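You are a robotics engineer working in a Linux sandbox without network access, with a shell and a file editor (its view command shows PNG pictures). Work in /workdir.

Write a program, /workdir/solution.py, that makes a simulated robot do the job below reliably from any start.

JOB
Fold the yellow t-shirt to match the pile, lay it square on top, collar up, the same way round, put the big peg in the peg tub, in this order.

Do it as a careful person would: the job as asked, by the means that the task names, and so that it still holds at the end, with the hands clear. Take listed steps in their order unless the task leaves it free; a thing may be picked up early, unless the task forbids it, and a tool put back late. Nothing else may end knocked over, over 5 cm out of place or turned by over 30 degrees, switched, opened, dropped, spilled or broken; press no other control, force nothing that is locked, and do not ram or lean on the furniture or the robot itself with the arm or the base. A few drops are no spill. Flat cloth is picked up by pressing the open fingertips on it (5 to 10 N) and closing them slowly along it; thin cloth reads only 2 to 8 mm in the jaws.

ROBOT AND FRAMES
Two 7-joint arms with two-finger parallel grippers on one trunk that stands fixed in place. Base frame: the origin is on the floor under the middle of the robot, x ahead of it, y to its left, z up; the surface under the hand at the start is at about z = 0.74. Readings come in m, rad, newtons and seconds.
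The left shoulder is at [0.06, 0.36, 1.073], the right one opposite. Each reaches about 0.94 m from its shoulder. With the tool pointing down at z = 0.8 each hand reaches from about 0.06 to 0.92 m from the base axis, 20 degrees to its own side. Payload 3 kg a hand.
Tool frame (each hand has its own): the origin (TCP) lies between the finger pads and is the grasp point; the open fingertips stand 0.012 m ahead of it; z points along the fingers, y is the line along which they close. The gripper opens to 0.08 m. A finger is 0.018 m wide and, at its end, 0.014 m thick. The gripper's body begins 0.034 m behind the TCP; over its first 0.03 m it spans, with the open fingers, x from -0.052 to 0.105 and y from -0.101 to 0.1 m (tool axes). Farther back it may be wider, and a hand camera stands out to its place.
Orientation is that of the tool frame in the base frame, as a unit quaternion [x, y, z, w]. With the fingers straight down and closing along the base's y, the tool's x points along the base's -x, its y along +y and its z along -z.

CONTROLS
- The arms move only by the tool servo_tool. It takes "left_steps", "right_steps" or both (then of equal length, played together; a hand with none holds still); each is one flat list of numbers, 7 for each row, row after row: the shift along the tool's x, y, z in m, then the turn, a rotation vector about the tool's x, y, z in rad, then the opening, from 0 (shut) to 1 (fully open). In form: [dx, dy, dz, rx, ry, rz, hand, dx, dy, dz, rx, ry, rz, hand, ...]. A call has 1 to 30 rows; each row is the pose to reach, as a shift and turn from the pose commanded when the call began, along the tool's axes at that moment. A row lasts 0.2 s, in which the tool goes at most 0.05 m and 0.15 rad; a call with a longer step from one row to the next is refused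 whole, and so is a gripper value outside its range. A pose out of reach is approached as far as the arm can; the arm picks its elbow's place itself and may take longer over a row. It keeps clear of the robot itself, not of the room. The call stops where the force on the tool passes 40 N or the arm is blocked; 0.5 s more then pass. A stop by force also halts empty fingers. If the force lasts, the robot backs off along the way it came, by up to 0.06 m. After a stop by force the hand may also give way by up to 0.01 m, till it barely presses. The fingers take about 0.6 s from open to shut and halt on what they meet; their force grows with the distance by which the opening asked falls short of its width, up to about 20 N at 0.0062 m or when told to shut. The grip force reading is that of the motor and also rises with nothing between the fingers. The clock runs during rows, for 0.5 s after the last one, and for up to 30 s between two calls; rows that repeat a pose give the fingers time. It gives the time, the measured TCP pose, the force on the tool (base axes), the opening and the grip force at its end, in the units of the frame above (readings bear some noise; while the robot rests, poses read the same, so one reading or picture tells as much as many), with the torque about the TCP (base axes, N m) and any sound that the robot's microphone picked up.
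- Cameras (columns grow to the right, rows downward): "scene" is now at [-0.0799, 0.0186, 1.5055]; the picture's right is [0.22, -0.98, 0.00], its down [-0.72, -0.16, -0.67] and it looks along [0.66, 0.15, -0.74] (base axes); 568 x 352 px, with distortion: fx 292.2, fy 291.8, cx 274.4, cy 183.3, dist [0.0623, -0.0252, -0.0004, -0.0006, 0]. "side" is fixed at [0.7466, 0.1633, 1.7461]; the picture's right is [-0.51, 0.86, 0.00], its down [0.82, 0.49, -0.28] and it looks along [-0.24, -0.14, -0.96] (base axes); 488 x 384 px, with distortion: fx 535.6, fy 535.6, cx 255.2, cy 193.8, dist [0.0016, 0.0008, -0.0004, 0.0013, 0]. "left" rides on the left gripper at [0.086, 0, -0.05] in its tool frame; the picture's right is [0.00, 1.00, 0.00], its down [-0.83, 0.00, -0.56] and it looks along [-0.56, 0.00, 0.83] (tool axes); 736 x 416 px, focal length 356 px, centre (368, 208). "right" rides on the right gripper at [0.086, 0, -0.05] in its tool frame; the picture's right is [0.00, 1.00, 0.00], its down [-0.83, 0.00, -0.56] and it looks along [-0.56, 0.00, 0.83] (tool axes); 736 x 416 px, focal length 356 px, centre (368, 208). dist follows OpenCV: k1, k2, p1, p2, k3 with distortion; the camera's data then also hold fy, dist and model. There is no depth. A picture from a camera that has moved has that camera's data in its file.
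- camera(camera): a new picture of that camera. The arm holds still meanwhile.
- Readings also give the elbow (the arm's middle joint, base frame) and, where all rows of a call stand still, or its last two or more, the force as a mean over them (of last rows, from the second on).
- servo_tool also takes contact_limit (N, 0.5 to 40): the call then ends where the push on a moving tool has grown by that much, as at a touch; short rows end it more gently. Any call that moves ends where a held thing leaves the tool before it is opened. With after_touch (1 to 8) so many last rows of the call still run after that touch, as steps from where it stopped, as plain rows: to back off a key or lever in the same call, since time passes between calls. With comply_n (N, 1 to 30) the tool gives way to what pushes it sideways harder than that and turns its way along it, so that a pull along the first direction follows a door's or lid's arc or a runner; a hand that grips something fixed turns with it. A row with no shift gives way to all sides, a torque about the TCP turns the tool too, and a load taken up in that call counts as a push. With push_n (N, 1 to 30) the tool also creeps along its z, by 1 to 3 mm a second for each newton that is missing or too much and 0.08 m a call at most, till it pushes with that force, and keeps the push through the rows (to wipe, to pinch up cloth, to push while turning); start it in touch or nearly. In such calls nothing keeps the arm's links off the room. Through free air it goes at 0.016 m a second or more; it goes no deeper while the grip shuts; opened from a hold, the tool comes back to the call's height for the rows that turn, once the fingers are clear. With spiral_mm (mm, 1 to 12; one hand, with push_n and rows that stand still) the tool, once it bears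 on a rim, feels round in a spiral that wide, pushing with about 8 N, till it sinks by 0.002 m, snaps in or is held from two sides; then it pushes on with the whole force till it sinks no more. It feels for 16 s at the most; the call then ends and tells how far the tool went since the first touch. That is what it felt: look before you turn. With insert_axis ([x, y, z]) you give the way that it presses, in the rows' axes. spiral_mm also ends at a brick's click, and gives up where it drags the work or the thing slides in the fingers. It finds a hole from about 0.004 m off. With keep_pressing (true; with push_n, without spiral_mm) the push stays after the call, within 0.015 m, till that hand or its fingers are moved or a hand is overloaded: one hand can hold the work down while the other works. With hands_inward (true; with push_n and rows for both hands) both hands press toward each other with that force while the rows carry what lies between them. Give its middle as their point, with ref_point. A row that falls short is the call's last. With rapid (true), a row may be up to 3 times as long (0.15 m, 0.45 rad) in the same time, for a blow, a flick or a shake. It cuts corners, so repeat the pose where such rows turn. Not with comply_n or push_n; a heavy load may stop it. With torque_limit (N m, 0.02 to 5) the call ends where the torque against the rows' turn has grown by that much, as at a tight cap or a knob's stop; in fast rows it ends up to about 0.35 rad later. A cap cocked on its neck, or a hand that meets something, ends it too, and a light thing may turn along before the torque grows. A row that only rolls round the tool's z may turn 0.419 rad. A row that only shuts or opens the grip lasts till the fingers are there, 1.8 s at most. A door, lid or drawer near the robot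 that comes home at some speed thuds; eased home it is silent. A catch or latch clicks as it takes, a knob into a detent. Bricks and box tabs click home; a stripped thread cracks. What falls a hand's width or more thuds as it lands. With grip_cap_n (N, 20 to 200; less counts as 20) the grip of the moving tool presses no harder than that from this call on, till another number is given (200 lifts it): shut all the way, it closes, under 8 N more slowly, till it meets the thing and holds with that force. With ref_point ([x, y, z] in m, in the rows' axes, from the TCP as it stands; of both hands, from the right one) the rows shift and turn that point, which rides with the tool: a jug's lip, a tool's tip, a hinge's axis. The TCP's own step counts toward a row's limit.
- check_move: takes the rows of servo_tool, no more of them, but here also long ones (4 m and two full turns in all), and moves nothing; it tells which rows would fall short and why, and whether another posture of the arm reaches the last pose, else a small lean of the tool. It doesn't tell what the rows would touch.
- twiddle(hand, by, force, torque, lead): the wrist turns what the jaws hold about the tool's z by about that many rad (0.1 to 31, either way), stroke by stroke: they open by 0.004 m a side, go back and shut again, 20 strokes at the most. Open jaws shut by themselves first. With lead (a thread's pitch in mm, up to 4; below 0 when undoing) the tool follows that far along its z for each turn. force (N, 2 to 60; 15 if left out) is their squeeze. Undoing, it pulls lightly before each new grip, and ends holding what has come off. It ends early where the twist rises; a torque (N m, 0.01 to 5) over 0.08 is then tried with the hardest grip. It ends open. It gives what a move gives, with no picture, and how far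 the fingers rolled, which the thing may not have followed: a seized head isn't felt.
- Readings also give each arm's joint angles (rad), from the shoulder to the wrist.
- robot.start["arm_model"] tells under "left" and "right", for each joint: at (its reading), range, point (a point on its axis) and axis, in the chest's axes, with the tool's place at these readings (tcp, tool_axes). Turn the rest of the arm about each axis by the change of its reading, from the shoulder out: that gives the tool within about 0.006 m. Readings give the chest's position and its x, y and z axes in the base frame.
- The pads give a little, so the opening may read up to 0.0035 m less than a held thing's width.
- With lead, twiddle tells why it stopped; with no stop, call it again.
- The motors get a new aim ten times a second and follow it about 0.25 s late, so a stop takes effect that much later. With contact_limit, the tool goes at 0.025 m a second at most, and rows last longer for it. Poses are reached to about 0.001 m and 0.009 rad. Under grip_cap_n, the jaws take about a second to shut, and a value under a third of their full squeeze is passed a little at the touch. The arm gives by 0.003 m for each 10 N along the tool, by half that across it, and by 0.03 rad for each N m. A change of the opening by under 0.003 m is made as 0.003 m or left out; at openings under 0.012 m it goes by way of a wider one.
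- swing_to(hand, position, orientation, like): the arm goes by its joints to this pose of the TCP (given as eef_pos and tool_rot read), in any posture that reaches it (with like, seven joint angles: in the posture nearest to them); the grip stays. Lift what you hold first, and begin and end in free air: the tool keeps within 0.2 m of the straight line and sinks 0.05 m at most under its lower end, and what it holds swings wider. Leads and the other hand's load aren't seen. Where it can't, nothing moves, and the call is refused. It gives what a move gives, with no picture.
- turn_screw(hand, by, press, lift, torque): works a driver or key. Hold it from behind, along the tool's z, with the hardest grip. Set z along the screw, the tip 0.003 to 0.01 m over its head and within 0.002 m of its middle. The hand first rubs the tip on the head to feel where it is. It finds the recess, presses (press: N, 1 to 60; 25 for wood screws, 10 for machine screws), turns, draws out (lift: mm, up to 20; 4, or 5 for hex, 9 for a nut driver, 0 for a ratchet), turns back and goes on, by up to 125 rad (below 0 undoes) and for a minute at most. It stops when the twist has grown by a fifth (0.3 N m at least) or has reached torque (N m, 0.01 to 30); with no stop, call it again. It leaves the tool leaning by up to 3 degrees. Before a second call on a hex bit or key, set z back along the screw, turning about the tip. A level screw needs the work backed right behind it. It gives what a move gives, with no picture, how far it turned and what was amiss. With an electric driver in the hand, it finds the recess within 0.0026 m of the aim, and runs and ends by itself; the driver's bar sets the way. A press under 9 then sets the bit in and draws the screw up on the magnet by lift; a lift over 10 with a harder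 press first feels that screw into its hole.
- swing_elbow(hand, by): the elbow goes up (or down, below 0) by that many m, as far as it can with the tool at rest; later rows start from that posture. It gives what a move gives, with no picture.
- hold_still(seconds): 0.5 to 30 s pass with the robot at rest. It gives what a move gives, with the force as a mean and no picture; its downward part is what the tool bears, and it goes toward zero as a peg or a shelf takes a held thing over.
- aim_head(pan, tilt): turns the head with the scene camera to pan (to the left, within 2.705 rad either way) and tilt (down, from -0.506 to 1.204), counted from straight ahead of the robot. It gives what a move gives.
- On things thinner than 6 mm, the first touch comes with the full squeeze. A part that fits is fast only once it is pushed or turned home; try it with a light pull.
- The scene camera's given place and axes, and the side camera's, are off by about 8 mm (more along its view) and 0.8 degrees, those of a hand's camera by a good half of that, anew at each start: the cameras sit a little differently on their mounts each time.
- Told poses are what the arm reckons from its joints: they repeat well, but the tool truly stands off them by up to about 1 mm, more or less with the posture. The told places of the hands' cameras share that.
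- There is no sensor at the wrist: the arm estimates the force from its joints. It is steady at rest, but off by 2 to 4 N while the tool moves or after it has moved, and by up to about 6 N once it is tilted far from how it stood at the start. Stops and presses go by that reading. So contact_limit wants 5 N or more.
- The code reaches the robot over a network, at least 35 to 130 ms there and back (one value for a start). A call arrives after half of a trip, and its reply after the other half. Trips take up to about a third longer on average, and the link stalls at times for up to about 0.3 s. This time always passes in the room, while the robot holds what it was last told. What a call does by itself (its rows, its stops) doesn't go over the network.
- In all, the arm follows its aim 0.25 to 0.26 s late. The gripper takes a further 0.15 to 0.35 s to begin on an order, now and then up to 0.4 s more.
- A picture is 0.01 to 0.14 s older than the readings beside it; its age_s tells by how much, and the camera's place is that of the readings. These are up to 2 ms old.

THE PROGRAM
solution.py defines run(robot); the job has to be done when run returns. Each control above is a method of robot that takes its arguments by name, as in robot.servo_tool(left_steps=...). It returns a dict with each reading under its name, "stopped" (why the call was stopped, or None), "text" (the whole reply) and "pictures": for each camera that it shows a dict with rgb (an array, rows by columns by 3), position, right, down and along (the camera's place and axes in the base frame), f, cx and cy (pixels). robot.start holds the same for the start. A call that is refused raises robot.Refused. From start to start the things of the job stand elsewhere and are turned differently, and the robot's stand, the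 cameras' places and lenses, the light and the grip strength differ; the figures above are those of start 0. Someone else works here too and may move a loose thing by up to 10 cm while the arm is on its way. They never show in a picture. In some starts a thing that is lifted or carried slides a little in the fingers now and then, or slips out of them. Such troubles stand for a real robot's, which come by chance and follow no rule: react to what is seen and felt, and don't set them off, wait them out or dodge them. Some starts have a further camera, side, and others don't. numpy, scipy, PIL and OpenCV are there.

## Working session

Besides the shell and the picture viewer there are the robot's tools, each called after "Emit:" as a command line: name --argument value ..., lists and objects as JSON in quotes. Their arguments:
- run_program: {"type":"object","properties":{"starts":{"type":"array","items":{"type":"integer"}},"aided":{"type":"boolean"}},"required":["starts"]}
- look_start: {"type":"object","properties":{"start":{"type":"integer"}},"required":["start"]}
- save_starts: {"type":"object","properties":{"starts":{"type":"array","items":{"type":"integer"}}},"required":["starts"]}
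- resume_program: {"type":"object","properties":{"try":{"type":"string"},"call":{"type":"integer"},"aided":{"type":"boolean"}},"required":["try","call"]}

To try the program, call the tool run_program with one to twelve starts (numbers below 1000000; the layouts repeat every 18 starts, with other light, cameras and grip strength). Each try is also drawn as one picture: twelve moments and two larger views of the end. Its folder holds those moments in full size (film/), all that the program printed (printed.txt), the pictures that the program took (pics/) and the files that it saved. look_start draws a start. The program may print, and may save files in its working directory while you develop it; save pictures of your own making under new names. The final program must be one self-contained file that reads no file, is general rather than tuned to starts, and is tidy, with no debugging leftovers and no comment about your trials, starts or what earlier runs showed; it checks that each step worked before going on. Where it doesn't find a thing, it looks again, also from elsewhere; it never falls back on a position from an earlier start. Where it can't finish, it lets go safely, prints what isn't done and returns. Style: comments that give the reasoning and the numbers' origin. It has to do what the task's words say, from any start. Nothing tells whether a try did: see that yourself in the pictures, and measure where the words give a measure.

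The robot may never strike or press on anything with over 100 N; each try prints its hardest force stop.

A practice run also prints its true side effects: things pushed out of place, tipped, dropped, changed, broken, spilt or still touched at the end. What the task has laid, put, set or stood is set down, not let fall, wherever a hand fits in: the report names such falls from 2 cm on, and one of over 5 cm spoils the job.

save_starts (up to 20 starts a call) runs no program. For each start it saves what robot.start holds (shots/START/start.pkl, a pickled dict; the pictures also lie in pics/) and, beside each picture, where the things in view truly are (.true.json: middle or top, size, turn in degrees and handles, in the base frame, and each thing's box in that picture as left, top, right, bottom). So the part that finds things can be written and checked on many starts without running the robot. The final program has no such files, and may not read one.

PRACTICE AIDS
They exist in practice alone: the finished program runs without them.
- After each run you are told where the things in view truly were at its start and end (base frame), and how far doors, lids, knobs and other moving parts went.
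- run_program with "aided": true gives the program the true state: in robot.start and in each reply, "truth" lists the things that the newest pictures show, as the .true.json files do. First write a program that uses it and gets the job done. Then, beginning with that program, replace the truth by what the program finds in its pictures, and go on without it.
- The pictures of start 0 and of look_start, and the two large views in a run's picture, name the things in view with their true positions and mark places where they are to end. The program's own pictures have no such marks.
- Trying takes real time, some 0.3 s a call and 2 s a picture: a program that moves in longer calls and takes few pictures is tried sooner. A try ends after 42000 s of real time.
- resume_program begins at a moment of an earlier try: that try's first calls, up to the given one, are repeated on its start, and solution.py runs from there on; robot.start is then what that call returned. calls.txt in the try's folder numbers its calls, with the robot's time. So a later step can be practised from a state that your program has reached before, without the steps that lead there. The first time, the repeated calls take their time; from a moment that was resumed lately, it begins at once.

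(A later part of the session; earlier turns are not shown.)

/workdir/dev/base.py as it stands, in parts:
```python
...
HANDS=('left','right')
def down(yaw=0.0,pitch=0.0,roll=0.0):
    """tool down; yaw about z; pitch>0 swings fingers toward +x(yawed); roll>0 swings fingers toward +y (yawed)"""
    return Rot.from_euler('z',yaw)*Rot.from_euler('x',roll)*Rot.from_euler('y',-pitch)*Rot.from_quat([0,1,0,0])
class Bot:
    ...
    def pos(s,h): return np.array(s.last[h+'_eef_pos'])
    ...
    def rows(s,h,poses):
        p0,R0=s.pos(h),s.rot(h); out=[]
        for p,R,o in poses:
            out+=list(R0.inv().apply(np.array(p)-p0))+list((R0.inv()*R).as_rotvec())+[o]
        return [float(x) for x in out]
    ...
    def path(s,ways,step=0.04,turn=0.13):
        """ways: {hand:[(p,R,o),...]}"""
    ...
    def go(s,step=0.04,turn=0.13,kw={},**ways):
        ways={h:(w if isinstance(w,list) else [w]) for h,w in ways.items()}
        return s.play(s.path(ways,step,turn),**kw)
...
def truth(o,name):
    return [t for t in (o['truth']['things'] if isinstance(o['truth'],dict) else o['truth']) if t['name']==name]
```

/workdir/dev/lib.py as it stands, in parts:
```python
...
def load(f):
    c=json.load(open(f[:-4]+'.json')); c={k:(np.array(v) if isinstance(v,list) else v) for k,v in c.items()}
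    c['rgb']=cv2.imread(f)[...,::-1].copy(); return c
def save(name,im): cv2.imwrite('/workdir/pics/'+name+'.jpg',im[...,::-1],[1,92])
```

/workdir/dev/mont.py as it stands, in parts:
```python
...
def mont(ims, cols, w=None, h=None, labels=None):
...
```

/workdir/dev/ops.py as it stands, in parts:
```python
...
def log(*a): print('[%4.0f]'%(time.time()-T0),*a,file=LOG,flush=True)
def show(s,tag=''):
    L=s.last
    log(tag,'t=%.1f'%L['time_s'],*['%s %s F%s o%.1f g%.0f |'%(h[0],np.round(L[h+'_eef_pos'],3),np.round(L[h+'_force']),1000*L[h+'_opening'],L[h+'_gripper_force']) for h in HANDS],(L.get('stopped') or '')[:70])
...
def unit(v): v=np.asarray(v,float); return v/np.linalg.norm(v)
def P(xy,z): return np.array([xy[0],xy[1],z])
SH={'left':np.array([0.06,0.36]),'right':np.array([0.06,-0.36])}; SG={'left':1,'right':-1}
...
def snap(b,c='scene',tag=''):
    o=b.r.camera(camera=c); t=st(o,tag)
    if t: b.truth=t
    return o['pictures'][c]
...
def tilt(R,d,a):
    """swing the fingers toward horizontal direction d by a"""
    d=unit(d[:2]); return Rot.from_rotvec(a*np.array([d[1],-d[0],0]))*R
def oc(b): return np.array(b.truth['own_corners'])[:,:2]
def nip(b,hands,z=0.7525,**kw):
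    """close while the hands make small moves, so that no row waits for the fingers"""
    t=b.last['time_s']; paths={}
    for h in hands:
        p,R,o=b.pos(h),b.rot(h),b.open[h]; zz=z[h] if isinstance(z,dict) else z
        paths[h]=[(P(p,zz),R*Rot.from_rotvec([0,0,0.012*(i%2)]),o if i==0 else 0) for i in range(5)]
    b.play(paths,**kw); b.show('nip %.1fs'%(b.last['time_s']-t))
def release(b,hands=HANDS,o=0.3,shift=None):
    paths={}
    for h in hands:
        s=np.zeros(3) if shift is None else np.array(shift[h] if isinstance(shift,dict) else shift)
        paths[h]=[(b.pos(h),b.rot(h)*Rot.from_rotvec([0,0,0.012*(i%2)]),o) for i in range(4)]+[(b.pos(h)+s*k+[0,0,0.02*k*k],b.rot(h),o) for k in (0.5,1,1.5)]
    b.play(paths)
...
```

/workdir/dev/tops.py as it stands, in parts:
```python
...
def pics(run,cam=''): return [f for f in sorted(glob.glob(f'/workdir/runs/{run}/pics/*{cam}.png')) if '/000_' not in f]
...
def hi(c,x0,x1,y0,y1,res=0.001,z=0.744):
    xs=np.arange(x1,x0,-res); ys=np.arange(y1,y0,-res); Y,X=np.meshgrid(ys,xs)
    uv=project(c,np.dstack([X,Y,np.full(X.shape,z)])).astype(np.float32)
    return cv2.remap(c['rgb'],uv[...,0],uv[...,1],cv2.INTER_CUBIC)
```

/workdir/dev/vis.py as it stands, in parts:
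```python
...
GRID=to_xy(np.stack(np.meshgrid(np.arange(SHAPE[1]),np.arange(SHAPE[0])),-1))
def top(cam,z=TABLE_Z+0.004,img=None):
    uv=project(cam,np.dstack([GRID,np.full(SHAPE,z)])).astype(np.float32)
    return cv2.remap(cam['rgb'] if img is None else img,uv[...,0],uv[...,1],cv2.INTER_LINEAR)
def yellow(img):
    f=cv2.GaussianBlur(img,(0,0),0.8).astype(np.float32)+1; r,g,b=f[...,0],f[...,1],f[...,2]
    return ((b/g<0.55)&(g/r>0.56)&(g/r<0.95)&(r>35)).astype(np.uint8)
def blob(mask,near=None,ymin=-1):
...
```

```bash
cd /workdir; cat dev/ops.py; echo ------; cat dev/e5.py; echo ------; cat dev/e6.py; echo -----; cat dev/lib.py dev/tops.py dev/mont.py
```

```text
import os
T0=time.time(); LOG=open('log.txt','a'); START=int(os.getcwd().split('start')[-1].split('_')[0])
def log(*a): print('[%4.0f]'%(time.time()-T0),*a,file=LOG,flush=True)
def show(s,tag=''):
    L=s.last
    log(tag,'t=%.1f'%L['time_s'],*['%s %s F%s o%.1f g%.0f |'%(h[0],np.round(L[h+'_eef_pos'],3),np.round(L[h+'_force']),1000*L[h+'_opening'],L[h+'_gripper_force']) for h in HANDS],(L.get('stopped') or '')[:70])
Bot.show=show
def st(o,tag=''):
    t=truth(o,'yellow t-shirt') if 'truth' in o else None
    if t: log('   T',tag,t[0]['own_corners'],t[0]['neck'],t[0]['lies_open'],t[0].get('top_z'),{k:v for k,v in t[0].items() if k not in ('own_corners','neck','lies_open','top_z','name','centre','corners','box')} or '')
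    return t[0] if t else None
def unit(v): v=np.asarray(v,float); return v/np.linalg.norm(v)
def P(xy,z): return np.array([xy[0],xy[1],z])
SH={'left':np.array([0.06,0.36]),'right':np.array([0.06,-0.36])}; SG={'left':1,'right':-1}
def facing(h,xy,u,flip=True):
    """yaw that has the camera look along u, within the wrist's range"""
    d=np.asarray(xy[:2])-SH[h]; mid=np.arctan2(d[1],d[0])-SG[h]*0.785
    a=(np.arctan2(u[1],u[0])-mid+np.pi)%(2*np.pi)-np.pi
    if flip and abs(a)>2.2: a-=np.sign(a)*np.pi
    return mid+a
def orient(h,xy,yaw,extra=0.0):
    d=np.asarray(xy[:2])-SH[h]; r=np.linalg.norm(d); t=np.clip((r-0.765)/0.19,0,0.75)+extra
    return Rot.from_rotvec(t*np.array([d[1],-d[0],0])/r)*down(yaw)
def pinch(b,hands,n_close=1,push=7,wait=2):
    paths={}
    for h in hands:
        p,R,o=b.pos(h),b.rot(h),b.open[h]
        paths[h]=[(p,R,v) for v in [o]*wait+[o*(1-(i+1)/n_close) for i in range(n_close)]]
    b.play(paths,push_n=push); b.show('pinch')
def snap(b,c='scene',tag=''):
    o=b.r.camera(camera=c); t=st(o,tag)
    if t: b.truth=t
    return o['pictures'][c]
def tip_of(pts,score):
    tip=pts[np.argmax(score)]; u=unit(pts[np.linalg.norm(pts-tip,axis=1)<0.04].mean(0)-tip); log('tip',tip,u.round(2)); return tip,u
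def table_box(cam):
    f=cv2.GaussianBlur(top(cam,TABLE_Z),(0,0),2).astype(np.float32)+1
    m=blob(((f[...,2]/f[...,0]>0.88)&(f.sum(2)>90)&(f.sum(2)<480)).astype(np.uint8)); 
    rows=np.where(m.sum(1)>200)[0]; cols=np.where(m.sum(0)>130)[0]
    (x1,y1),(x0,y0)=to_xy([[cols[0],rows[0]],[cols[-1],rows[-1]]]); return x0,x1,y0,y1
def taut(b,lim=5,most=0.10):
    l,r=b.pos('left'),b.pos('right'); d=unit(l-r)*most
    b.go(left=(l+d,),right=(r-d,),step=0.005,kw=dict(contact_limit=lim)); b.show('taut')
    return np.linalg.norm(b.pos('left')-b.pos('right'))
def pinch2(b,hands,V):
    def hold(ops,dz=0.0): return {h:[(b.pos(h)+[0,0,dz],b.rot(h),b.open[h] if v is None else v) for v in ops] for h in hands}
    t=b.last['time_s']
    if V==0: b.play(hold([None,None,0,0]),push_n=7,grip_cap_n=60)
    if V==2: b.play(hold([None,None,0]),push_n=6)
    if V in(1,3):
        paths={h:[(P(b.pos(h),0.7525),b.rot(h),v) for v in [b.open[h],0,0,0]] for h in hands}
        b.play(paths,**(dict(grip_cap_n=60) if V==1 else {}))
    b.show('pinch%d %.1fs'%(V,b.last['time_s']-t))
    hands=[h for h in hands if b.last[h+'_gripper_force']<14]
    if hands:
        t=b.last['time_s']
        b.play(hold([0.16,0,0],0.001)); b.show('again %.1fs'%(b.last['time_s']-t))
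def ways(*w): return {h:[k[h] for k in w] for h in w[0]}
def tilt(R,d,a):
    """swing the fingers toward horizontal direction d by a"""
    d=unit(d[:2]); return Rot.from_rotvec(a*np.array([d[1],-d[0],0]))*R
def oc(b): return np.array(b.truth['own_corners'])[:,:2]
def nip(b,hands,z=0.7525,**kw):
    """close while the hands make small moves, so that no row waits for the fingers"""
    t=b.last['time_s']; paths={}
    for h in hands:
        p,R,o=b.pos(h),b.rot(h),b.open[h]; zz=z[h] if isinstance(z,dict) else z
        paths[h]=[(P(p,zz),R*Rot.from_rotvec([0,0,0.012*(i%2)]),o if i==0 else 0) for i in range(5)]
    b.play(paths,**kw); b.show('nip %.1fs'%(b.last['time_s']-t))
def release(b,hands=HANDS,o=0.3,shift=None):
    paths={}
    for h in hands:
        s=np.zeros(3) if shift is None else np.array(shift[h] if isinstance(shift,dict) else shift)
        paths[h]=[(b.pos(h),b.rot(h)*Rot.from_rotvec([0,0,0.012*(i%2)]),o) for i in range(4)]+[(b.pos(h)+s*k+[0,0,0.02*k*k],b.rot(h),o) for k in (0.5,1,1.5)]
    b.play(paths)
def overview(b,xy,tag,right=None):
    w=dict(left=[(b.pos('left')+[0,0,0.04],),([xy[0]+0.12,xy[1]+0.03,1.17],down(0,-0.45),1)])
    w['right']=[(b.pos('right')+[0,0,0.04],),right or ([0.42,-0.15,0.95],)]
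    b.go(**w,step=0.048); c=snap(b,'left',tag); snap(b); return c
------
def oc(b): return np.array(b.truth['own_corners'])[:,:2]
def overview(b,xy,tag,right=None):
    w=dict(left=[(b.pos('left')+[0,0,0.07],),([xy[0]+0.1,xy[1],1.22],down(0,-0.6),0.5)])
    w['right']=[(b.pos('right')+[0,0,0.07],),right or ([xy[0]-0.05,-0.15,1.0],)]
    b.go(**w,step=0.048); snap(b,'left',tag); snap(b)
def release(b,hands=HANDS,o=0.35):
    b.play({h:[(b.pos(h),b.rot(h),o)] for h in hands})
def run(robot):
    b=Bot(robot); S=truth(robot.start,'yellow t-shirt')[0]; V=[0,1,2,3,5,6,9,10,11,14,15,17].index(START)%4
    pile=truth(robot.start,'folded yellow t-shirt')[0]; peg=truth(robot.start,'big peg')[0]
    b.upd(robot.aim_head(pan=0.3,tilt=0.85)); x0,x1,y0,y1=table_box(robot.start['pictures']['scene']); log('table',x0,x1,y0,y1,V)
    yc=y1-0.43; x=x0+0.22
    c=np.array(S['own_corners'][3][:2]); u=unit(np.array(S['centre'][:2])-c)
    p=c+0.008*u; R=orient('left',p,facing('left',p,u)); RL=down(-np.pi/2); RR=down(np.pi/2)
    b.go(left=[(P(p,0.85),R,0.4),(P(p,0.759),None,None)],right=[([x,yc-0.35,0.98],RR,0.55),(None,)],step=0.048)
    pinch2(b,['left'],V)
    b.go(left=[(P(p,0.95),),([x,yc-0.2,1.31],RL),([x,yc-0.12,1.23],),([x,yc+0.1,1.03],),([x,yc+0.26,0.86],)],right=[(None,)]*4+[([x,yc-0.2,0.95],)],step=0.048); b.show('laid'); snap(b); snap(b,'right')
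    c=oc(b)[2]; u=np.array([0,1.]); p=c+0.015*u+[-0.015,0]; R=orient('right',p,facing('right',p,u))
    b.go(right=[(P(p,0.80),R),(P(p,0.758),)],step=0.048); pinch2(b,['right'],V)
    yc=max(pile['centre'][1]+0.39,peg['centre'][1]+0.23,0.12); log('yc',yc)
    def both(x,z,D,yaw=np.pi/2): return dict(left=([x,yc+D/2,z],orient('left',[x,yc+D/2],-yaw)),right=([x,yc-D/2,z],orient('right',[x,yc-D/2],yaw)))
    D=0.45; xs=x0+0.38
    b.go(**ways(both(xs-0.1,1.0,D),both(xs,1.13,D)),step=0.048); b.show('both'); snap(b)
    b.go(**ways(both(xs-0.06,1.07,D),both(x0+0.12,0.83,D),both(x0+0.04,0.765,D)),step=0.048); b.show('laid')
    release(b); overview(b,[x0+0.2,yc],'sleeves laid')
    C=oc(b); hl,hr=(C[0],C[1]) if C[0][1]>C[1][1] else (C[1],C[0]); e=unit(hl-hr); n=np.array([-e[1],e[0]])
    pl=hl-0.016*e+0.014*n; pr=hr+0.016*e+0.014*n; D=np.linalg.norm(pl-pr); log('hem',D)
    Rl=orient('left',pl,facing('left',pl,-e)); Rr=orient('right',pr,facing('right',pr,e))
    b.go(left=[(P(pl,0.80),Rl,0.45),(P(pl,0.758),)],right=[(P(pr,0.80),Rr,0.45),(P(pr,0.758),)],step=0.048); pinch2(b,HANDS,V); snap(b,'left')
    b.go(**ways(both(x0+0.3,0.95,D),both(x0+0.10,1.19,D)),step=0.048); b.show('hem up'); snap(b)
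    b.go(**ways(both(x0+0.04,1.16,D),both(x0+0.12,1.08,D),both(x0+0.38,0.83,D),both(x0+0.47,0.768,D)),step=0.048); b.show('laid')
    release(b); overview(b,[x0+0.25,yc],'flat')
    # side folds
    C=oc(b); 
    if C[0][1]<C[1][1]: C=C[[1,0,3,2]]
    hm=(C[0]+C[1])/2; ax=unit(hm-np.array(b.truth['neck'][:2])); e=np.array([-ax[1],ax[0]]); HW=0.088
    def arc(h,p,s,yaw,lean,rise):
        d=(p-hm)@e*s-HW; out=[]
        for t in np.linspace(0,np.pi,9)[1:]:
            q=p-s*e*d*(1-np.cos(t)); z=0.755+rise*d*np.sin(t)+0.012*t/np.pi
            out.append((P(q,z),tilt(orient(h,q,yaw),s*e,lean*t/np.pi)))
        return out
    lean=[0.0,0.5,0.5][[0,1,2,3,5,6,9,10,11,14,15,17].index(START)//4]
    ps=C[2]+0.022*e+0.03*ax; ph=C[1]+0.014*e-0.018*ax; ys=facing('right',ps,e); yh=facing('left',ph,-e)
    b.go(left=[(P(ph,0.80),orient('left',ph,yh),0.45),(P(ph,0.758),)],right=[(P(ps,0.80),orient('right',ps,ys),0.45),(P(ps,0.758),)],step=0.048); pinch2(b,HANDS,V)
    b.go(left=arc('left',ph,-1,yh,lean,0.7),right=arc('right',ps,-1,ys,lean,0.7),step=0.04); b.show('folded'); snap(b)
    release(b); overview(b,[x0+0.25,yc],'right side')
    ps=C[3]-0.022*e+0.03*ax; ys=facing('left',ps,-e)
    b.go(left=[(P(ps,0.80),orient('left',ps,ys),0.45),(P(ps,0.758),)],step=0.048); pinch2(b,['left'],V)
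    b.go(left=arc('left',ps,1,ys,lean,0.7),step=0.04); b.show('folded')
    release(b,['left']); overview(b,[x0+0.25,yc],'left sleeve')
    C2=oc(b); c=C2[0] if C2[0][1]>C2[1][1] else C2[1]
    ph=c-0.014*e-0.018*ax; yh=facing('left',ph,-e)
    b.go(left=[(P(ph,0.80),orient('left',ph,yh),0.45),(P(ph,0.758),)],step=0.048); pinch2(b,['left'],V)
    b.go(left=arc('left',ph,1,yh,lean,0.7),step=0.04); b.show('folded')
    release(b,['left']); overview(b,[x0+0.25,yc],'left hem'); b.show('end')
------
def frame(b):
    C=oc(b)
    if C[0][1]<C[1][1]: C=C[[1,0,3,2]]
    hm=(C[0]+C[1])/2; ax=unit(hm-np.array(b.truth['neck'][:2])); return hm,ax,np.array([-ax[1],ax[0]])
def edge(pts,hm,ax,e,s,along):
    q=pts[np.abs((pts-hm)@ax-along)<0.01]; return ((q-hm)@e*s).max()
def side(b,cam,hm,ax,e,s,HW=0.088,W=0.028,d=0.012,lean=0.0):
    pts=GRID[blob(yellow(top(cam)),hm)>0]; G={}
    for h,along in (('left',-0.022),('right',-0.335)):
        ed=edge(pts,hm,ax,e,s,along); p=hm+along*ax+s*e*(ed-d); yaw=np.arctan2(ax[1],ax[0])+(0 if h=='right' else 0)
        G[h]=(p,yaw,ed-d-HW,ed-d-W/2-HW); log(h,'edge',ed,p)
    def ori(h,q,yaw):
        r=np.linalg.norm(q-SH[h]); return tilt(down(yaw),ax,np.clip((r-0.775)/0.15,0,0.5))
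    b.go(**{h:[(P(p,0.80),ori(h,p,yaw),W/0.08),(P(p,0.759),)] for h,(p,yaw,_,_) in G.items()},step=0.048)
    nip(b,HANDS,grip_cap_n=20); snap(b,'left'); snap(b,'right')
    w={}
    for h,(p,yaw,r0,a) in G.items():
        f=p-s*e*r0; w[h]=[]
        for t in np.linspace(0,np.pi,11)[1:]:
            rad=(r0+(a-0.004-r0)*min(1,t/1.0))*(1-0.12*abs(np.sin(2*t)))
            q=f+s*e*rad*np.cos(t); w[h].append((P(q,0.754+rad*np.sin(t)+0.008*t/np.pi),tilt(ori(h,q,yaw),-s*e,lean*t/np.pi)))
    b.go(**w,step=0.04); b.show('folded'); snap(b,'left'); snap(b,'right')
    release(b,shift=P(-s*e*0.008,0))
def run(robot):
    b=Bot(robot)
    b.go(left=([0.62,0.27,1.17],down(0,-0.45),1)); cam=snap(b,'left'); hm,ax,e=frame(b)
    side(b,cam,hm,ax,e,-1)
    overview(b,[0.5,0.24],'right')
-----
import json,glob,os,sys
exec(open('/workdir/dev/base.py').read()); exec(open('/workdir/dev/vis.py').read())
from mont import mont
def load(f):
    c=json.load(open(f[:-4]+'.json')); c={k:(np.array(v) if isinstance(v,list) else v) for k,v in c.items()}
    c['rgb']=cv2.imread(f)[...,::-1].copy(); return c
def save(name,im): cv2.imwrite('/workdir/pics/'+name+'.jpg',im[...,::-1],[1,92])
from lib import *
def pics(run,cam=''): return [f for f in sorted(glob.glob(f'/workdir/runs/{run}/pics/*{cam}.png')) if '/000_' not in f]
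def crop(im,x0=0.18,x1=0.85,y0=-0.15,y1=0.75):
    (c0,r0),(c1,r1)=to_px([[x1,y1],[x0,y0]]).astype(int); return im[r0:r1,c0:c1].copy()
def hi(c,x0,x1,y0,y1,res=0.001,z=0.744):
    xs=np.arange(x1,x0,-res); ys=np.arange(y1,y0,-res); Y,X=np.meshgrid(ys,xs)
    uv=project(c,np.dstack([X,Y,np.full(X.shape,z)])).astype(np.float32)
    return cv2.remap(c['rgb'],uv[...,0],uv[...,1],cv2.INTER_CUBIC)
import cv2, numpy as np
def mont(ims, cols, w=None, h=None, labels=None):
    if w is None: h,w=ims[0].shape[:2]
    rows=(len(ims)+cols-1)//cols
    M=np.zeros((rows*h,cols*w,3),np.uint8)
    for i,im in enumerate(ims):
        if im.ndim==2: im=np.dstack([im]*3)
        s=min(w/im.shape[1],h/im.shape[0])
        im=cv2.resize(im,(int(im.shape[1]*s),int(im.shape[0]*s)),interpolation=cv2.INTER_AREA if s<1 else cv2.INTER_CUBIC)
        if labels: cv2.putText(im,str(labels[i]),(4,18),0,0.6,(255,255,255),2)
        M[(i//cols)*h:(i//cols)*h+im.shape[0],(i%cols)*w:(i%cols)*w+im.shape[1]]=im
    return M
```

Emit:
resume_program --try "007_start10" --call 25 --aided true

```text
start 10: the program ran to its end; ended at 85 s after 13 calls; force stops 0; side effects: none; picture: runs/008_start10/film.png
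truly, at the start (base frame, m): yellow t-shirt middle [0.501, 0.436, 0.762], its own corners (two of the hem, then the upper outer ends) [[0.452, 0.409, 0.743], [0.504, 0.442, 0.742], [0.538, 0.377, 0.741], [0.448, 0.547, 0.742]], the middle of its top edge [0.544, 0.474, 0.742], 22% lying open; big peg middle [0.619, -0.097, 0.748], turned -74.0 degrees; peg tub top [0.63, -0.22, 0.744], turned -90.0 degrees; folded yellow t-shirt middle [0.415, -0.152, 0.771], turned -91.0 degrees; folded yellow t-shirt middle [0.413, -0.161, 0.75], turned -93.0 degrees; peg tub middle [0.63, -0.22, 0.765], turned -90.0 degrees
truly, at the end (base frame, m): yellow t-shirt middle [0.506, 0.257, 0.746], its own corners (two of the hem, then the upper outer ends) [[0.721, 0.393, 0.742], [0.725, 0.207, 0.761], [0.418, 0.235, 0.757], [0.422, 0.399, 0.744]], the middle of its top edge [0.31, 0.232, 0.742], 74% lying open; big peg middle [0.619, -0.097, 0.748], turned -74.0 degrees; peg tub top [0.63, -0.22, 0.744], turned -90.0 degrees; folded yellow t-shirt middle [0.415, -0.152, 0.771], turned -91.0 degrees; folded yellow t-shirt middle [0.413, -0.161, 0.75], turned -93.0 degrees; peg tub middle [0.63, -0.22, 0.765], turned -90.0 degrees
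```

View /workdir/start0/pics/000_scene.png

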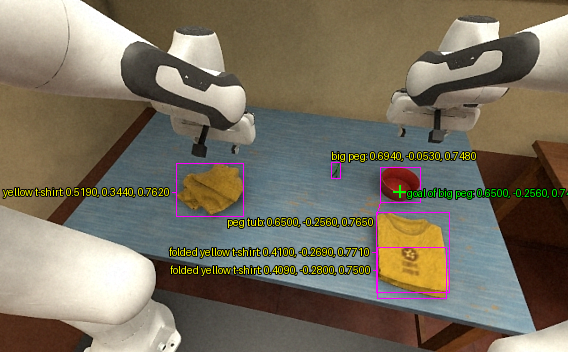

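```bash
cd /workdir/dev; cat ../runs/008_start10/log.txt; ls ../runs/008_start10/pics; python3 -c "
from tops import *
fs=pics('008_start10')
ims=[load(f)['rgb'] for f in fs]
save('a',mont(ims,3,600,340,[os.path.basename(f) for f in fs]))
"
```

```text
[ 365]    T  [[0.718, 0.397, 0.742], [0.725, 0.081, 0.747], [0.415, 0.034, 0.741], [0.419, 0.4, 0.744]] [0.306, 0.242, 0.742] 0.95 0.768 
[ 365] left edge 0.1672230780826353 [0.69837986 0.08393981]
[ 365] right edge 0.21537344757156474 [0.38504037 0.03805056]
[ 378] nip 1.6s t=75.2 l [0.698 0.085 0.754] F[0. 1. 4.] o2.5 g15 | r [0.385 0.039 0.755] F[ 1. -0.  5.] o1.7 g25 | 
[ 379]    T  [[0.723, 0.388, 0.742], [0.716, 0.072, 0.749], [0.418, 0.033, 0.741], [0.422, 0.399, 0.744]] [0.309, 0.239, 0.742] 0.94 0.766 
[ 380]    T  [[0.723, 0.388, 0.742], [0.716, 0.072, 0.749], [0.418, 0.033, 0.741], [0.422, 0.399, 0.744]] [0.309, 0.239, 0.742] 0.94 0.766 
[ 401] folded t=79.3 l [0.699 0.2   0.76 ] F[-2. -0.  1.] o2.3 g25 | r [0.387 0.249 0.758] F[ 0. -2.  1.] o1.7 g25 | 
[ 402]    T  [[0.723, 0.39, 0.742], [0.717, 0.186, 0.756], [0.414, 0.244, 0.755], [0.422, 0.399, 0.744]] [0.309, 0.238, 0.742] 0.73 0.773 
[ 403]    T  [[0.723, 0.39, 0.742], [0.717, 0.186, 0.756], [0.414, 0.244, 0.755], [0.422, 0.399, 0.744]] [0.309, 0.238, 0.742] 0.73 0.773 
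[ 419]    T right [[0.721, 0.393, 0.742], [0.725, 0.207, 0.761], [0.418, 0.235, 0.757], [0.422, 0.399, 0.744]] [0.31, 0.232, 0.742] 0.74 0.774 
[ 419]    T  [[0.721, 0.393, 0.742], [0.725, 0.207, 0.761], [0.418, 0.235, 0.757], [0.422, 0.399, 0.744]] [0.31, 0.232, 0.742] 0.74 0.774 
036_left.json
036_left.png
040_left.json
040_left.png
041_right.json
041_right.png
044_left.json
044_left.png
045_right.json
045_right.png
049_left.json
049_left.png
050_scene.json
050_scene.png
```

View /workdir/pics/a.jpg

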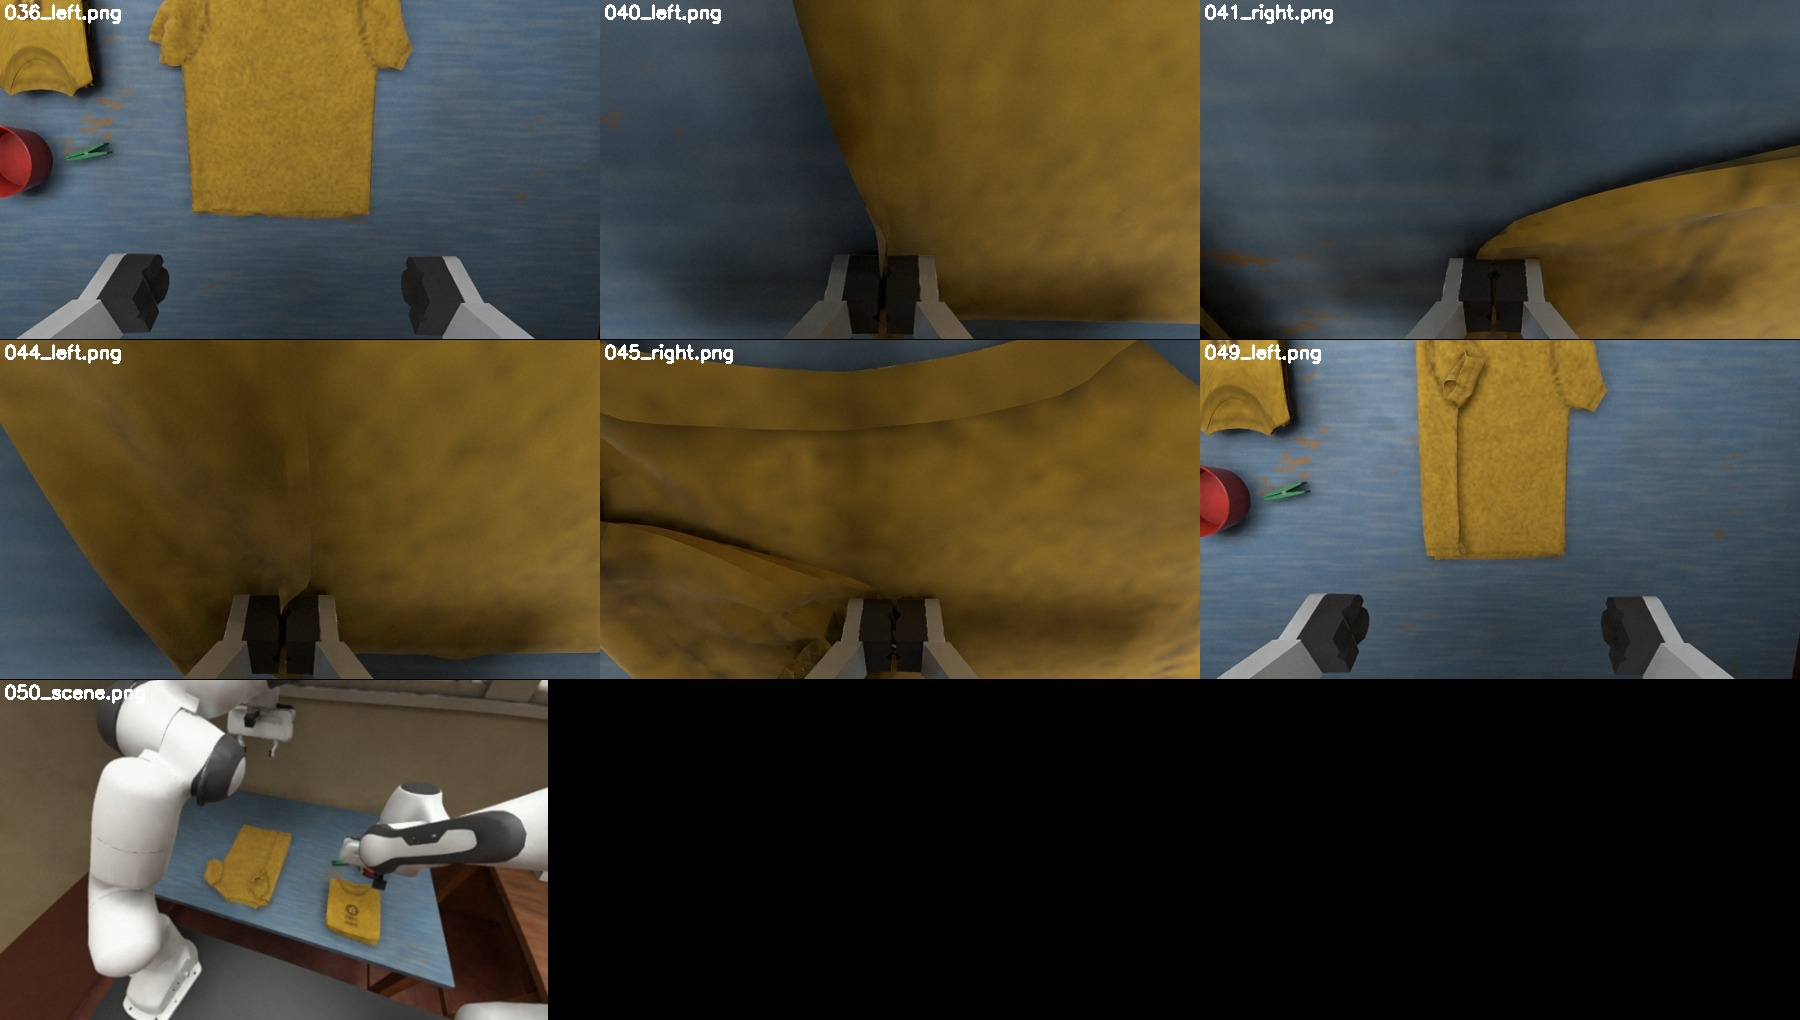

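```bash
cd /workdir/dev; python3 -c "
from tops import *
fs=pics('008_start10','left')
ims=[hi(load(f),0.25,0.8,-0.1,0.52) for f in (fs[0],fs[-1])]
for im in ims:
  for y in np.arange(0,0.5,0.05): 
    c=int((0.52-y)*1000); cv2.line(im,(c,0),(c,12),(255,255,255)); cv2.putText(im,'%.2f'%y,(c-15,26),0,0.4,(255,255,255))
save('a',mont(ims,2))
"
```

```text
(no output)
```

View /workdir/pics/a.jpg

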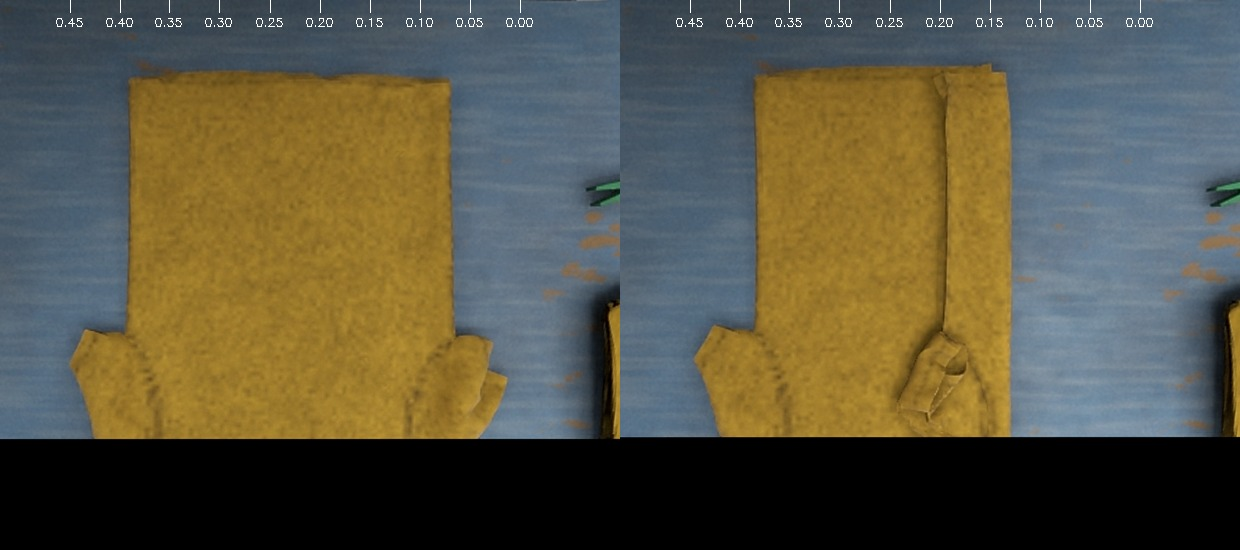

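```bash
cd /workdir; cat > dev/e7.py <<'EOF'
def frame(b):
    C=oc(b)
    if C[0][1]<C[1][1]: C=C[[1,0,3,2]]
    hm=(C[0]+C[1])/2; ax=unit(hm-np.array(b.truth['neck'][:2])); return hm,ax,np.array([-ax[1],ax[0]])
def edge(pts,hm,ax,e,s,along):
    q=pts[np.abs((pts-hm)@ax-along)<0.01]; return ((q-hm)@e*s).max()
def look(b,xy,tag,right=None):
    b.go(left=[(b.pos('left')+[0,0,0.04],),([xy[0]+0.02,xy[1]+0.03,1.19],down(0,-0.45),1)],right=[(b.pos('right')+[0,0,0.03],),right or ([0.42,-0.12,0.92],)],step=0.048); b.show('look')
    cam=snap(b,'left',tag); return GRID[blob(yellow(top(cam)),xy)>0]
def side(b,pts,hm,ax,e,s,slide=0,HW=0.082,W=0.028,d=0.012):
    G={}
    for h,along in (('left',-0.022),('right',-0.335)):
        ed=edge(pts,hm,ax,e,s,along); p=hm+along*ax+s*e*(ed-d); yaw=np.arctan2(ax[1],ax[0])
        G[h]=(p,yaw,ed-d-HW,ed-d-W/2-HW); log(h,'edge',ed,p)
    def ori(h,q,yaw):
        r=np.linalg.norm(q-SH[h]); return tilt(down(yaw),ax,np.clip((r-0.775)/0.15,0,0.5))
    b.go(**{h:[(P(p,0.81),ori(h,p,yaw),W/0.08),(P(p,0.759),)] for h,(p,yaw,_,_) in G.items()},step=0.048); b.show('at')
    nip(b,HANDS,grip_cap_n=20)
    w={}
    for h,(p,yaw,r0,a) in G.items():
        w[h]=[]; t0=0.3
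        if slide:
            w[h]=[(P(p,0.775),),(P(p+s*e*(slide-0.004)*0.7,0.80),),(P(p+s*e*(slide-0.012),0.80),)]; p=p+s*e*slide; t0=1.2
        f=p-s*e*r0
        for t in np.linspace(t0,np.pi,9):
            rad=(r0+(a-0.004-r0)*min(1,t/1.0))*(1-0.12*abs(np.sin(2*t)))
            q=f+s*e*rad*np.cos(t); w[h].append((P(q,0.754+rad*np.sin(t)+0.008*t/np.pi),ori(h,q,yaw)))
    b.go(**w,step=0.03); b.show('folded'); snap(b)
    release(b,shift=P(-s*e*0.008,0))
def run(robot):
    b=Bot(robot); pile=dict(centre=[0.415,-0.152],yaw=np.radians(-1))
    b.go(left=([0.52,0.27,1.19],down(0,-0.45),1)); cam=snap(b,'left'); hm,ax,e=frame(b); pts=GRID[blob(yellow(top(cam)),hm)>0]
    sl=0.10
    side(b,pts,hm,ax,e,-1,sl); hm=hm-sl*e
    pts=look(b,[0.5,0.15],'right')
    l=[hm+a*ax+e*(edge(pts,hm,ax,e,1,a)-0.16) for a in (-0.03,-0.22)]; log('centre',l)
    log('half',[edge(pts,hm,ax,e,-1,a)+edge(pts,hm,ax,e,1,a)-0.16 for a in (-0.03,-0.22)])
    ax=unit(l[0]-l[1]); e=np.array([-ax[1],ax[0]]); hm=l[0]+ax*np.percentile((pts-l[0])@ax,99.5)
    side(b,pts,hm,ax,e,1)
    pts=look(b,[0.5,0.15],'left')
EOF
cat dev/base.py dev/vis.py dev/ops.py dev/e7.py > solution.py
```

```text
(no output)
```

Emit:
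resume_program --try "007_start10" --call 25 --aided true

```text
start 10: the program crashed; ended at 90 s after 11 calls; force stops 0; side effects: none; picture: runs/009_start10/film.png
truly, at the start (base frame, m): yellow t-shirt middle [0.501, 0.436, 0.762], its own corners (two of the hem, then the upper outer ends) [[0.452, 0.409, 0.743], [0.504, 0.442, 0.742], [0.538, 0.377, 0.741], [0.448, 0.547, 0.742]], the middle of its top edge [0.544, 0.474, 0.742], 22% lying open; big peg middle [0.619, -0.097, 0.748], turned -74.0 degrees; peg tub top [0.63, -0.22, 0.744], turned -90.0 degrees; folded yellow t-shirt middle [0.415, -0.152, 0.771], turned -91.0 degrees; folded yellow t-shirt middle [0.413, -0.161, 0.75], turned -93.0 degrees; peg tub middle [0.63, -0.22, 0.765], turned -90.0 degrees
truly, at the end (base frame, m): yellow t-shirt middle [0.513, 0.173, 0.745], its own corners (two of the hem, then the upper outer ends) [[0.735, 0.294, 0.742], [0.725, 0.115, 0.765], [0.419, 0.158, 0.759], [0.426, 0.389, 0.741]], the middle of its top edge [0.318, 0.157, 0.742], 75% lying open; big peg middle [0.619, -0.097, 0.748], turned -74.0 degrees; peg tub top [0.63, -0.22, 0.744], turned -90.0 degrees
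Traceback (most recent call last):
  File "solution.py", line 204, in run
    side(b,pts,hm,ax,e,1)
    ~~~~^^^^^^^^^^^^^^^^^
  File "solution.py", line 183, in side
    nip(b,HANDS,grip_cap_n=20)
    ~~~^^^^^^^^^^^^^^^^^^^^^^^
  File "solution.py", line 155, in nip
    b.play(paths,**kw); b.show('nip %.1fs'%(b.last['time_s']-t))
    ~~~~~~^^^^^^^^^^^^
  File "solution.py", line 28, in play
    o=s.upd(s.r.servo_tool(**a,**kw))
            ~~~~~~~~~~~~~~^^^^^^^^^^
Refused: row 1 steps farther than a row can; nothing moved
```

```bash
cd /workdir/dev; cat ../runs/009_start10/log.txt; tail -5 ../runs/009_start10/calls.txt | cut -c1-400; python3 -c "
from tops import *
fs=pics('009_start10')
ims=[load(f)['rgb'] for f in fs]
fl=sorted(glob.glob('/workdir/runs/009_start10/film/*'))
print(fl[-3:])
ims.append(cv2.imread(fl[-1])[...,::-1].copy())
save('a',mont(ims,2,700,400))
"
```

```text
[   8]    T  [[0.718, 0.397, 0.742], [0.725, 0.081, 0.747], [0.415, 0.034, 0.741], [0.419, 0.4, 0.744]] [0.306, 0.242, 0.742] 0.95 0.768 
[   8] left edge 0.1672230780826353 [0.69837986 0.08393981]
[   8] right edge 0.21537344757156474 [0.38504037 0.03805056]
[  13] at t=73.7 l [0.697 0.085 0.758] F[-1.  1.  1.] o27.9 g0 | r [0.384 0.038 0.759] F[-0. -1.  1.] o28.3 g0 | 
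[  23] nip 1.7s t=75.4 l [0.698 0.085 0.754] F[-2.  1.  4.] o2.3 g25 | r [0.385 0.039 0.755] F[-0.  0.  5.] o2.1 g25 | 
[  50] folded t=80.0 l [0.698 0.113 0.76 ] F[-1.  0.  1.] o2.3 g25 | r [0.386 0.161 0.759] F[-1. -1.  0.] o2.1 g25 | 
[  51]    T  [[0.735, 0.294, 0.742], [0.712, 0.102, 0.763], [0.416, 0.162, 0.756], [0.426, 0.389, 0.741]] [0.318, 0.158, 0.742] 0.75 0.77 
[  67] look t=85.8 l [0.521 0.179 1.19 ] F[-3. -0. -0.] o80.0 g0 | r [ 0.419 -0.12   0.92 ] F[-2. -1.  0.] o24.1 g0 | 
[  68]    T right [[0.735, 0.294, 0.742], [0.725, 0.115, 0.765], [0.419, 0.158, 0.759], [0.426, 0.389, 0.741]] [0.318, 0.157, 0.742] 0.75 0.778 
[  68] centre [array([0.69068379, 0.12606309]), array([0.50108231, 0.18194469])]
[  68] half [np.float64(0.08012370497268176), np.float64(0.1320068291513363)]
[  68] left edge 0.11555741450395107 [0.74616356 0.21767305]
[  68] right edge 0.1695570078090382 [0.46119827 0.35795756]
[  70] at t=90.0 l [0.746 0.215 0.811] F[-1.  0.  2.] o28.1 g0 | r [0.461 0.351 0.812] F[ 1. -1.  2.] o27.0 g0 | 
31 80.1 s camera
32 82.5 s servo_tool
33 85.8 s servo_tool
34 85.9 s camera
35 90.0 s servo_tool
['/workdir/runs/009_start10/film/09_86s.png', '/workdir/runs/009_start10/film/10_90s.png', '/workdir/runs/009_start10/film/11_90s.png']
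```

View /workdir/pics/a.jpg

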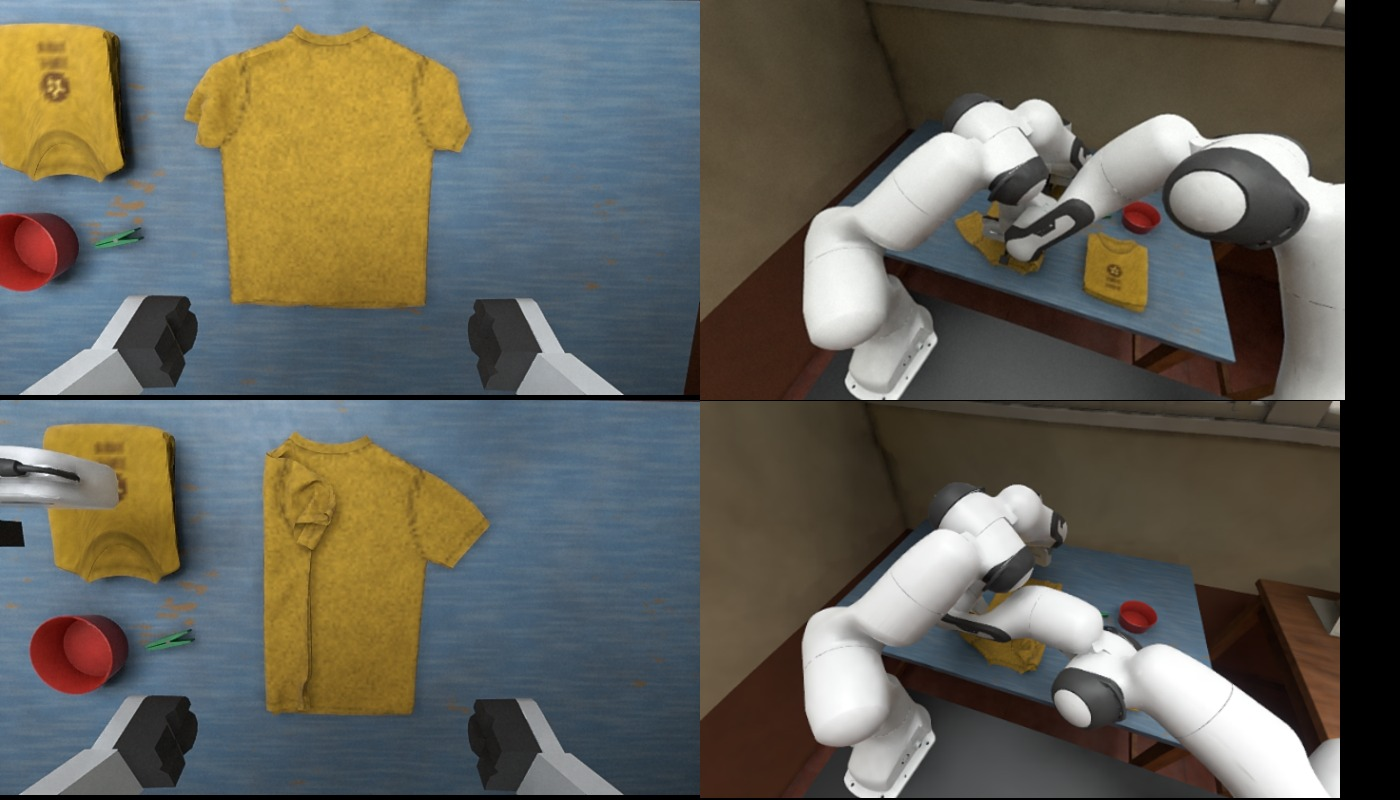

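```bash
cd /workdir; cat > dev/e8.py <<'EOF'
def chk(b,tag,**w):
    paths=b.path({h:v for h,v in w.items()},step=0.2,turn=0.5)
    o=b.r.check_move(**{h+'_steps':b.rows(h,p) for h,p in paths.items()})
    log(tag,o['text'][:420].replace('\n',' | '))
def run(robot):
    b=Bot(robot)
    for (pl,pr) in [((0.70,0.285),(0.43,0.375)),((0.70,0.285),(0.39,0.33)),((0.74,0.25),(0.43,0.30)),((0.74,0.20),(0.42,0.25))]:
      for yl,yr,tl,tr in [(0,0,0,0),(0,0,0,0.3),(0,0.8,0,0.0),(0,1.57,0,0.4)]:
        chk(b,(pl,pr,yl,yr,tl,tr),left=[(P(pl,0.81),tilt(down(yl),[1,0],tl)),(P(pl,0.755),)],right=[(P(pr,0.81),tilt(down(yr),[1,0] if yr==0 else [0,1],tr)),(P(pr,0.755),)])
EOF
cat dev/base.py dev/vis.py dev/ops.py dev/e8.py > solution.py
```

```text
(no output)
```

Emit:
resume_program --try "009_start10" --call 33 --aided true

```text
start 10: the program ran to its end; ended at 87 s after 16 calls; force stops 0; side effects: none; picture: runs/010_start10/film.png
truly, at the start (base frame, m): yellow t-shirt middle [0.501, 0.436, 0.762], its own corners (two of the hem, then the upper outer ends) [[0.452, 0.409, 0.743], [0.504, 0.442, 0.742], [0.538, 0.377, 0.741], [0.448, 0.547, 0.742]], the middle of its top edge [0.544, 0.474, 0.742], 22% lying open; big peg middle [0.619, -0.097, 0.748], turned -74.0 degrees; peg tub top [0.63, -0.22, 0.744], turned -90.0 degrees; folded yellow t-shirt middle [0.415, -0.152, 0.771], turned -91.0 degrees; folded yellow t-shirt middle [0.413, -0.161, 0.75], turned -93.0 degrees; peg tub middle [0.63, -0.22, 0.765], turned -90.0 degrees
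truly, at the end (base frame, m): yellow t-shirt middle [0.513, 0.173, 0.745], its own corners (two of the hem, then the upper outer ends) [[0.735, 0.294, 0.742], [0.725, 0.115, 0.765], [0.419, 0.158, 0.759], [0.426, 0.389, 0.741]], the middle of its top edge [0.318, 0.157, 0.742], 75% lying open; big peg middle [0.619, -0.097, 0.748], turned -74.0 degrees; peg tub top [0.63, -0.22, 0.744], turned -90.0 degrees; folded yellow t-shirt middle [0.415, -0.152, 0.771], turned -91.0 degrees; folded yellow t-shirt middle [0.413, -0.161, 0.75], turned -93.0 degrees; peg tub middle [0.63, -0.22, 0.765], turned -90.0 degrees
```

```bash
cd /workdir; cat runs/010_start10/log.txt
```

```text
[  69] ((0.7, 0.285), (0.43, 0.375), 0, 0, 0, 0) right hand would fall short: row 3, 4 (row 3: the arm is stretched; short by 0.019 m and 0.0 rad; no clear posture reaches the last pose from here)
[  69] ((0.7, 0.285), (0.43, 0.375), 0, 0, 0, 0.3) every row is in reach
[  70] ((0.7, 0.285), (0.43, 0.375), 0, 0.8, 0, 0.0) right hand would fall short: row 3, 4 (row 3: the arm is stretched; short by 0.02 m and 0.035 rad; no clear posture reaches the last pose from here)
[  70] ((0.7, 0.285), (0.43, 0.375), 0, 1.57, 0, 0.4) every row is in reach
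[  70] ((0.7, 0.285), (0.39, 0.33), 0, 0, 0, 0) every row is in reach
[  70] ((0.7, 0.285), (0.39, 0.33), 0, 0, 0, 0.3) every row is in reach
[  70] ((0.7, 0.285), (0.39, 0.33), 0, 0.8, 0, 0.0) every row is in reach
[  70] ((0.7, 0.285), (0.39, 0.33), 0, 1.57, 0, 0.4) every row is in reach
[  71] ((0.74, 0.25), (0.43, 0.3), 0, 0, 0, 0) every row is in reach
[  71] ((0.74, 0.25), (0.43, 0.3), 0, 0, 0, 0.3) every row is in reach
[  71] ((0.74, 0.25), (0.43, 0.3), 0, 0.8, 0, 0.0) every row is in reach
[  71] ((0.74, 0.25), (0.43, 0.3), 0, 1.57, 0, 0.4) every row is in reach
[  71] ((0.74, 0.2), (0.42, 0.25), 0, 0, 0, 0) every row is in reach
[  71] ((0.74, 0.2), (0.42, 0.25), 0, 0, 0, 0.3) every row is in reach
[  72] ((0.74, 0.2), (0.42, 0.25), 0, 0.8, 0, 0.0) every row is in reach
[  72] ((0.74, 0.2), (0.42, 0.25), 0, 1.57, 0, 0.4) every row is in reach
```

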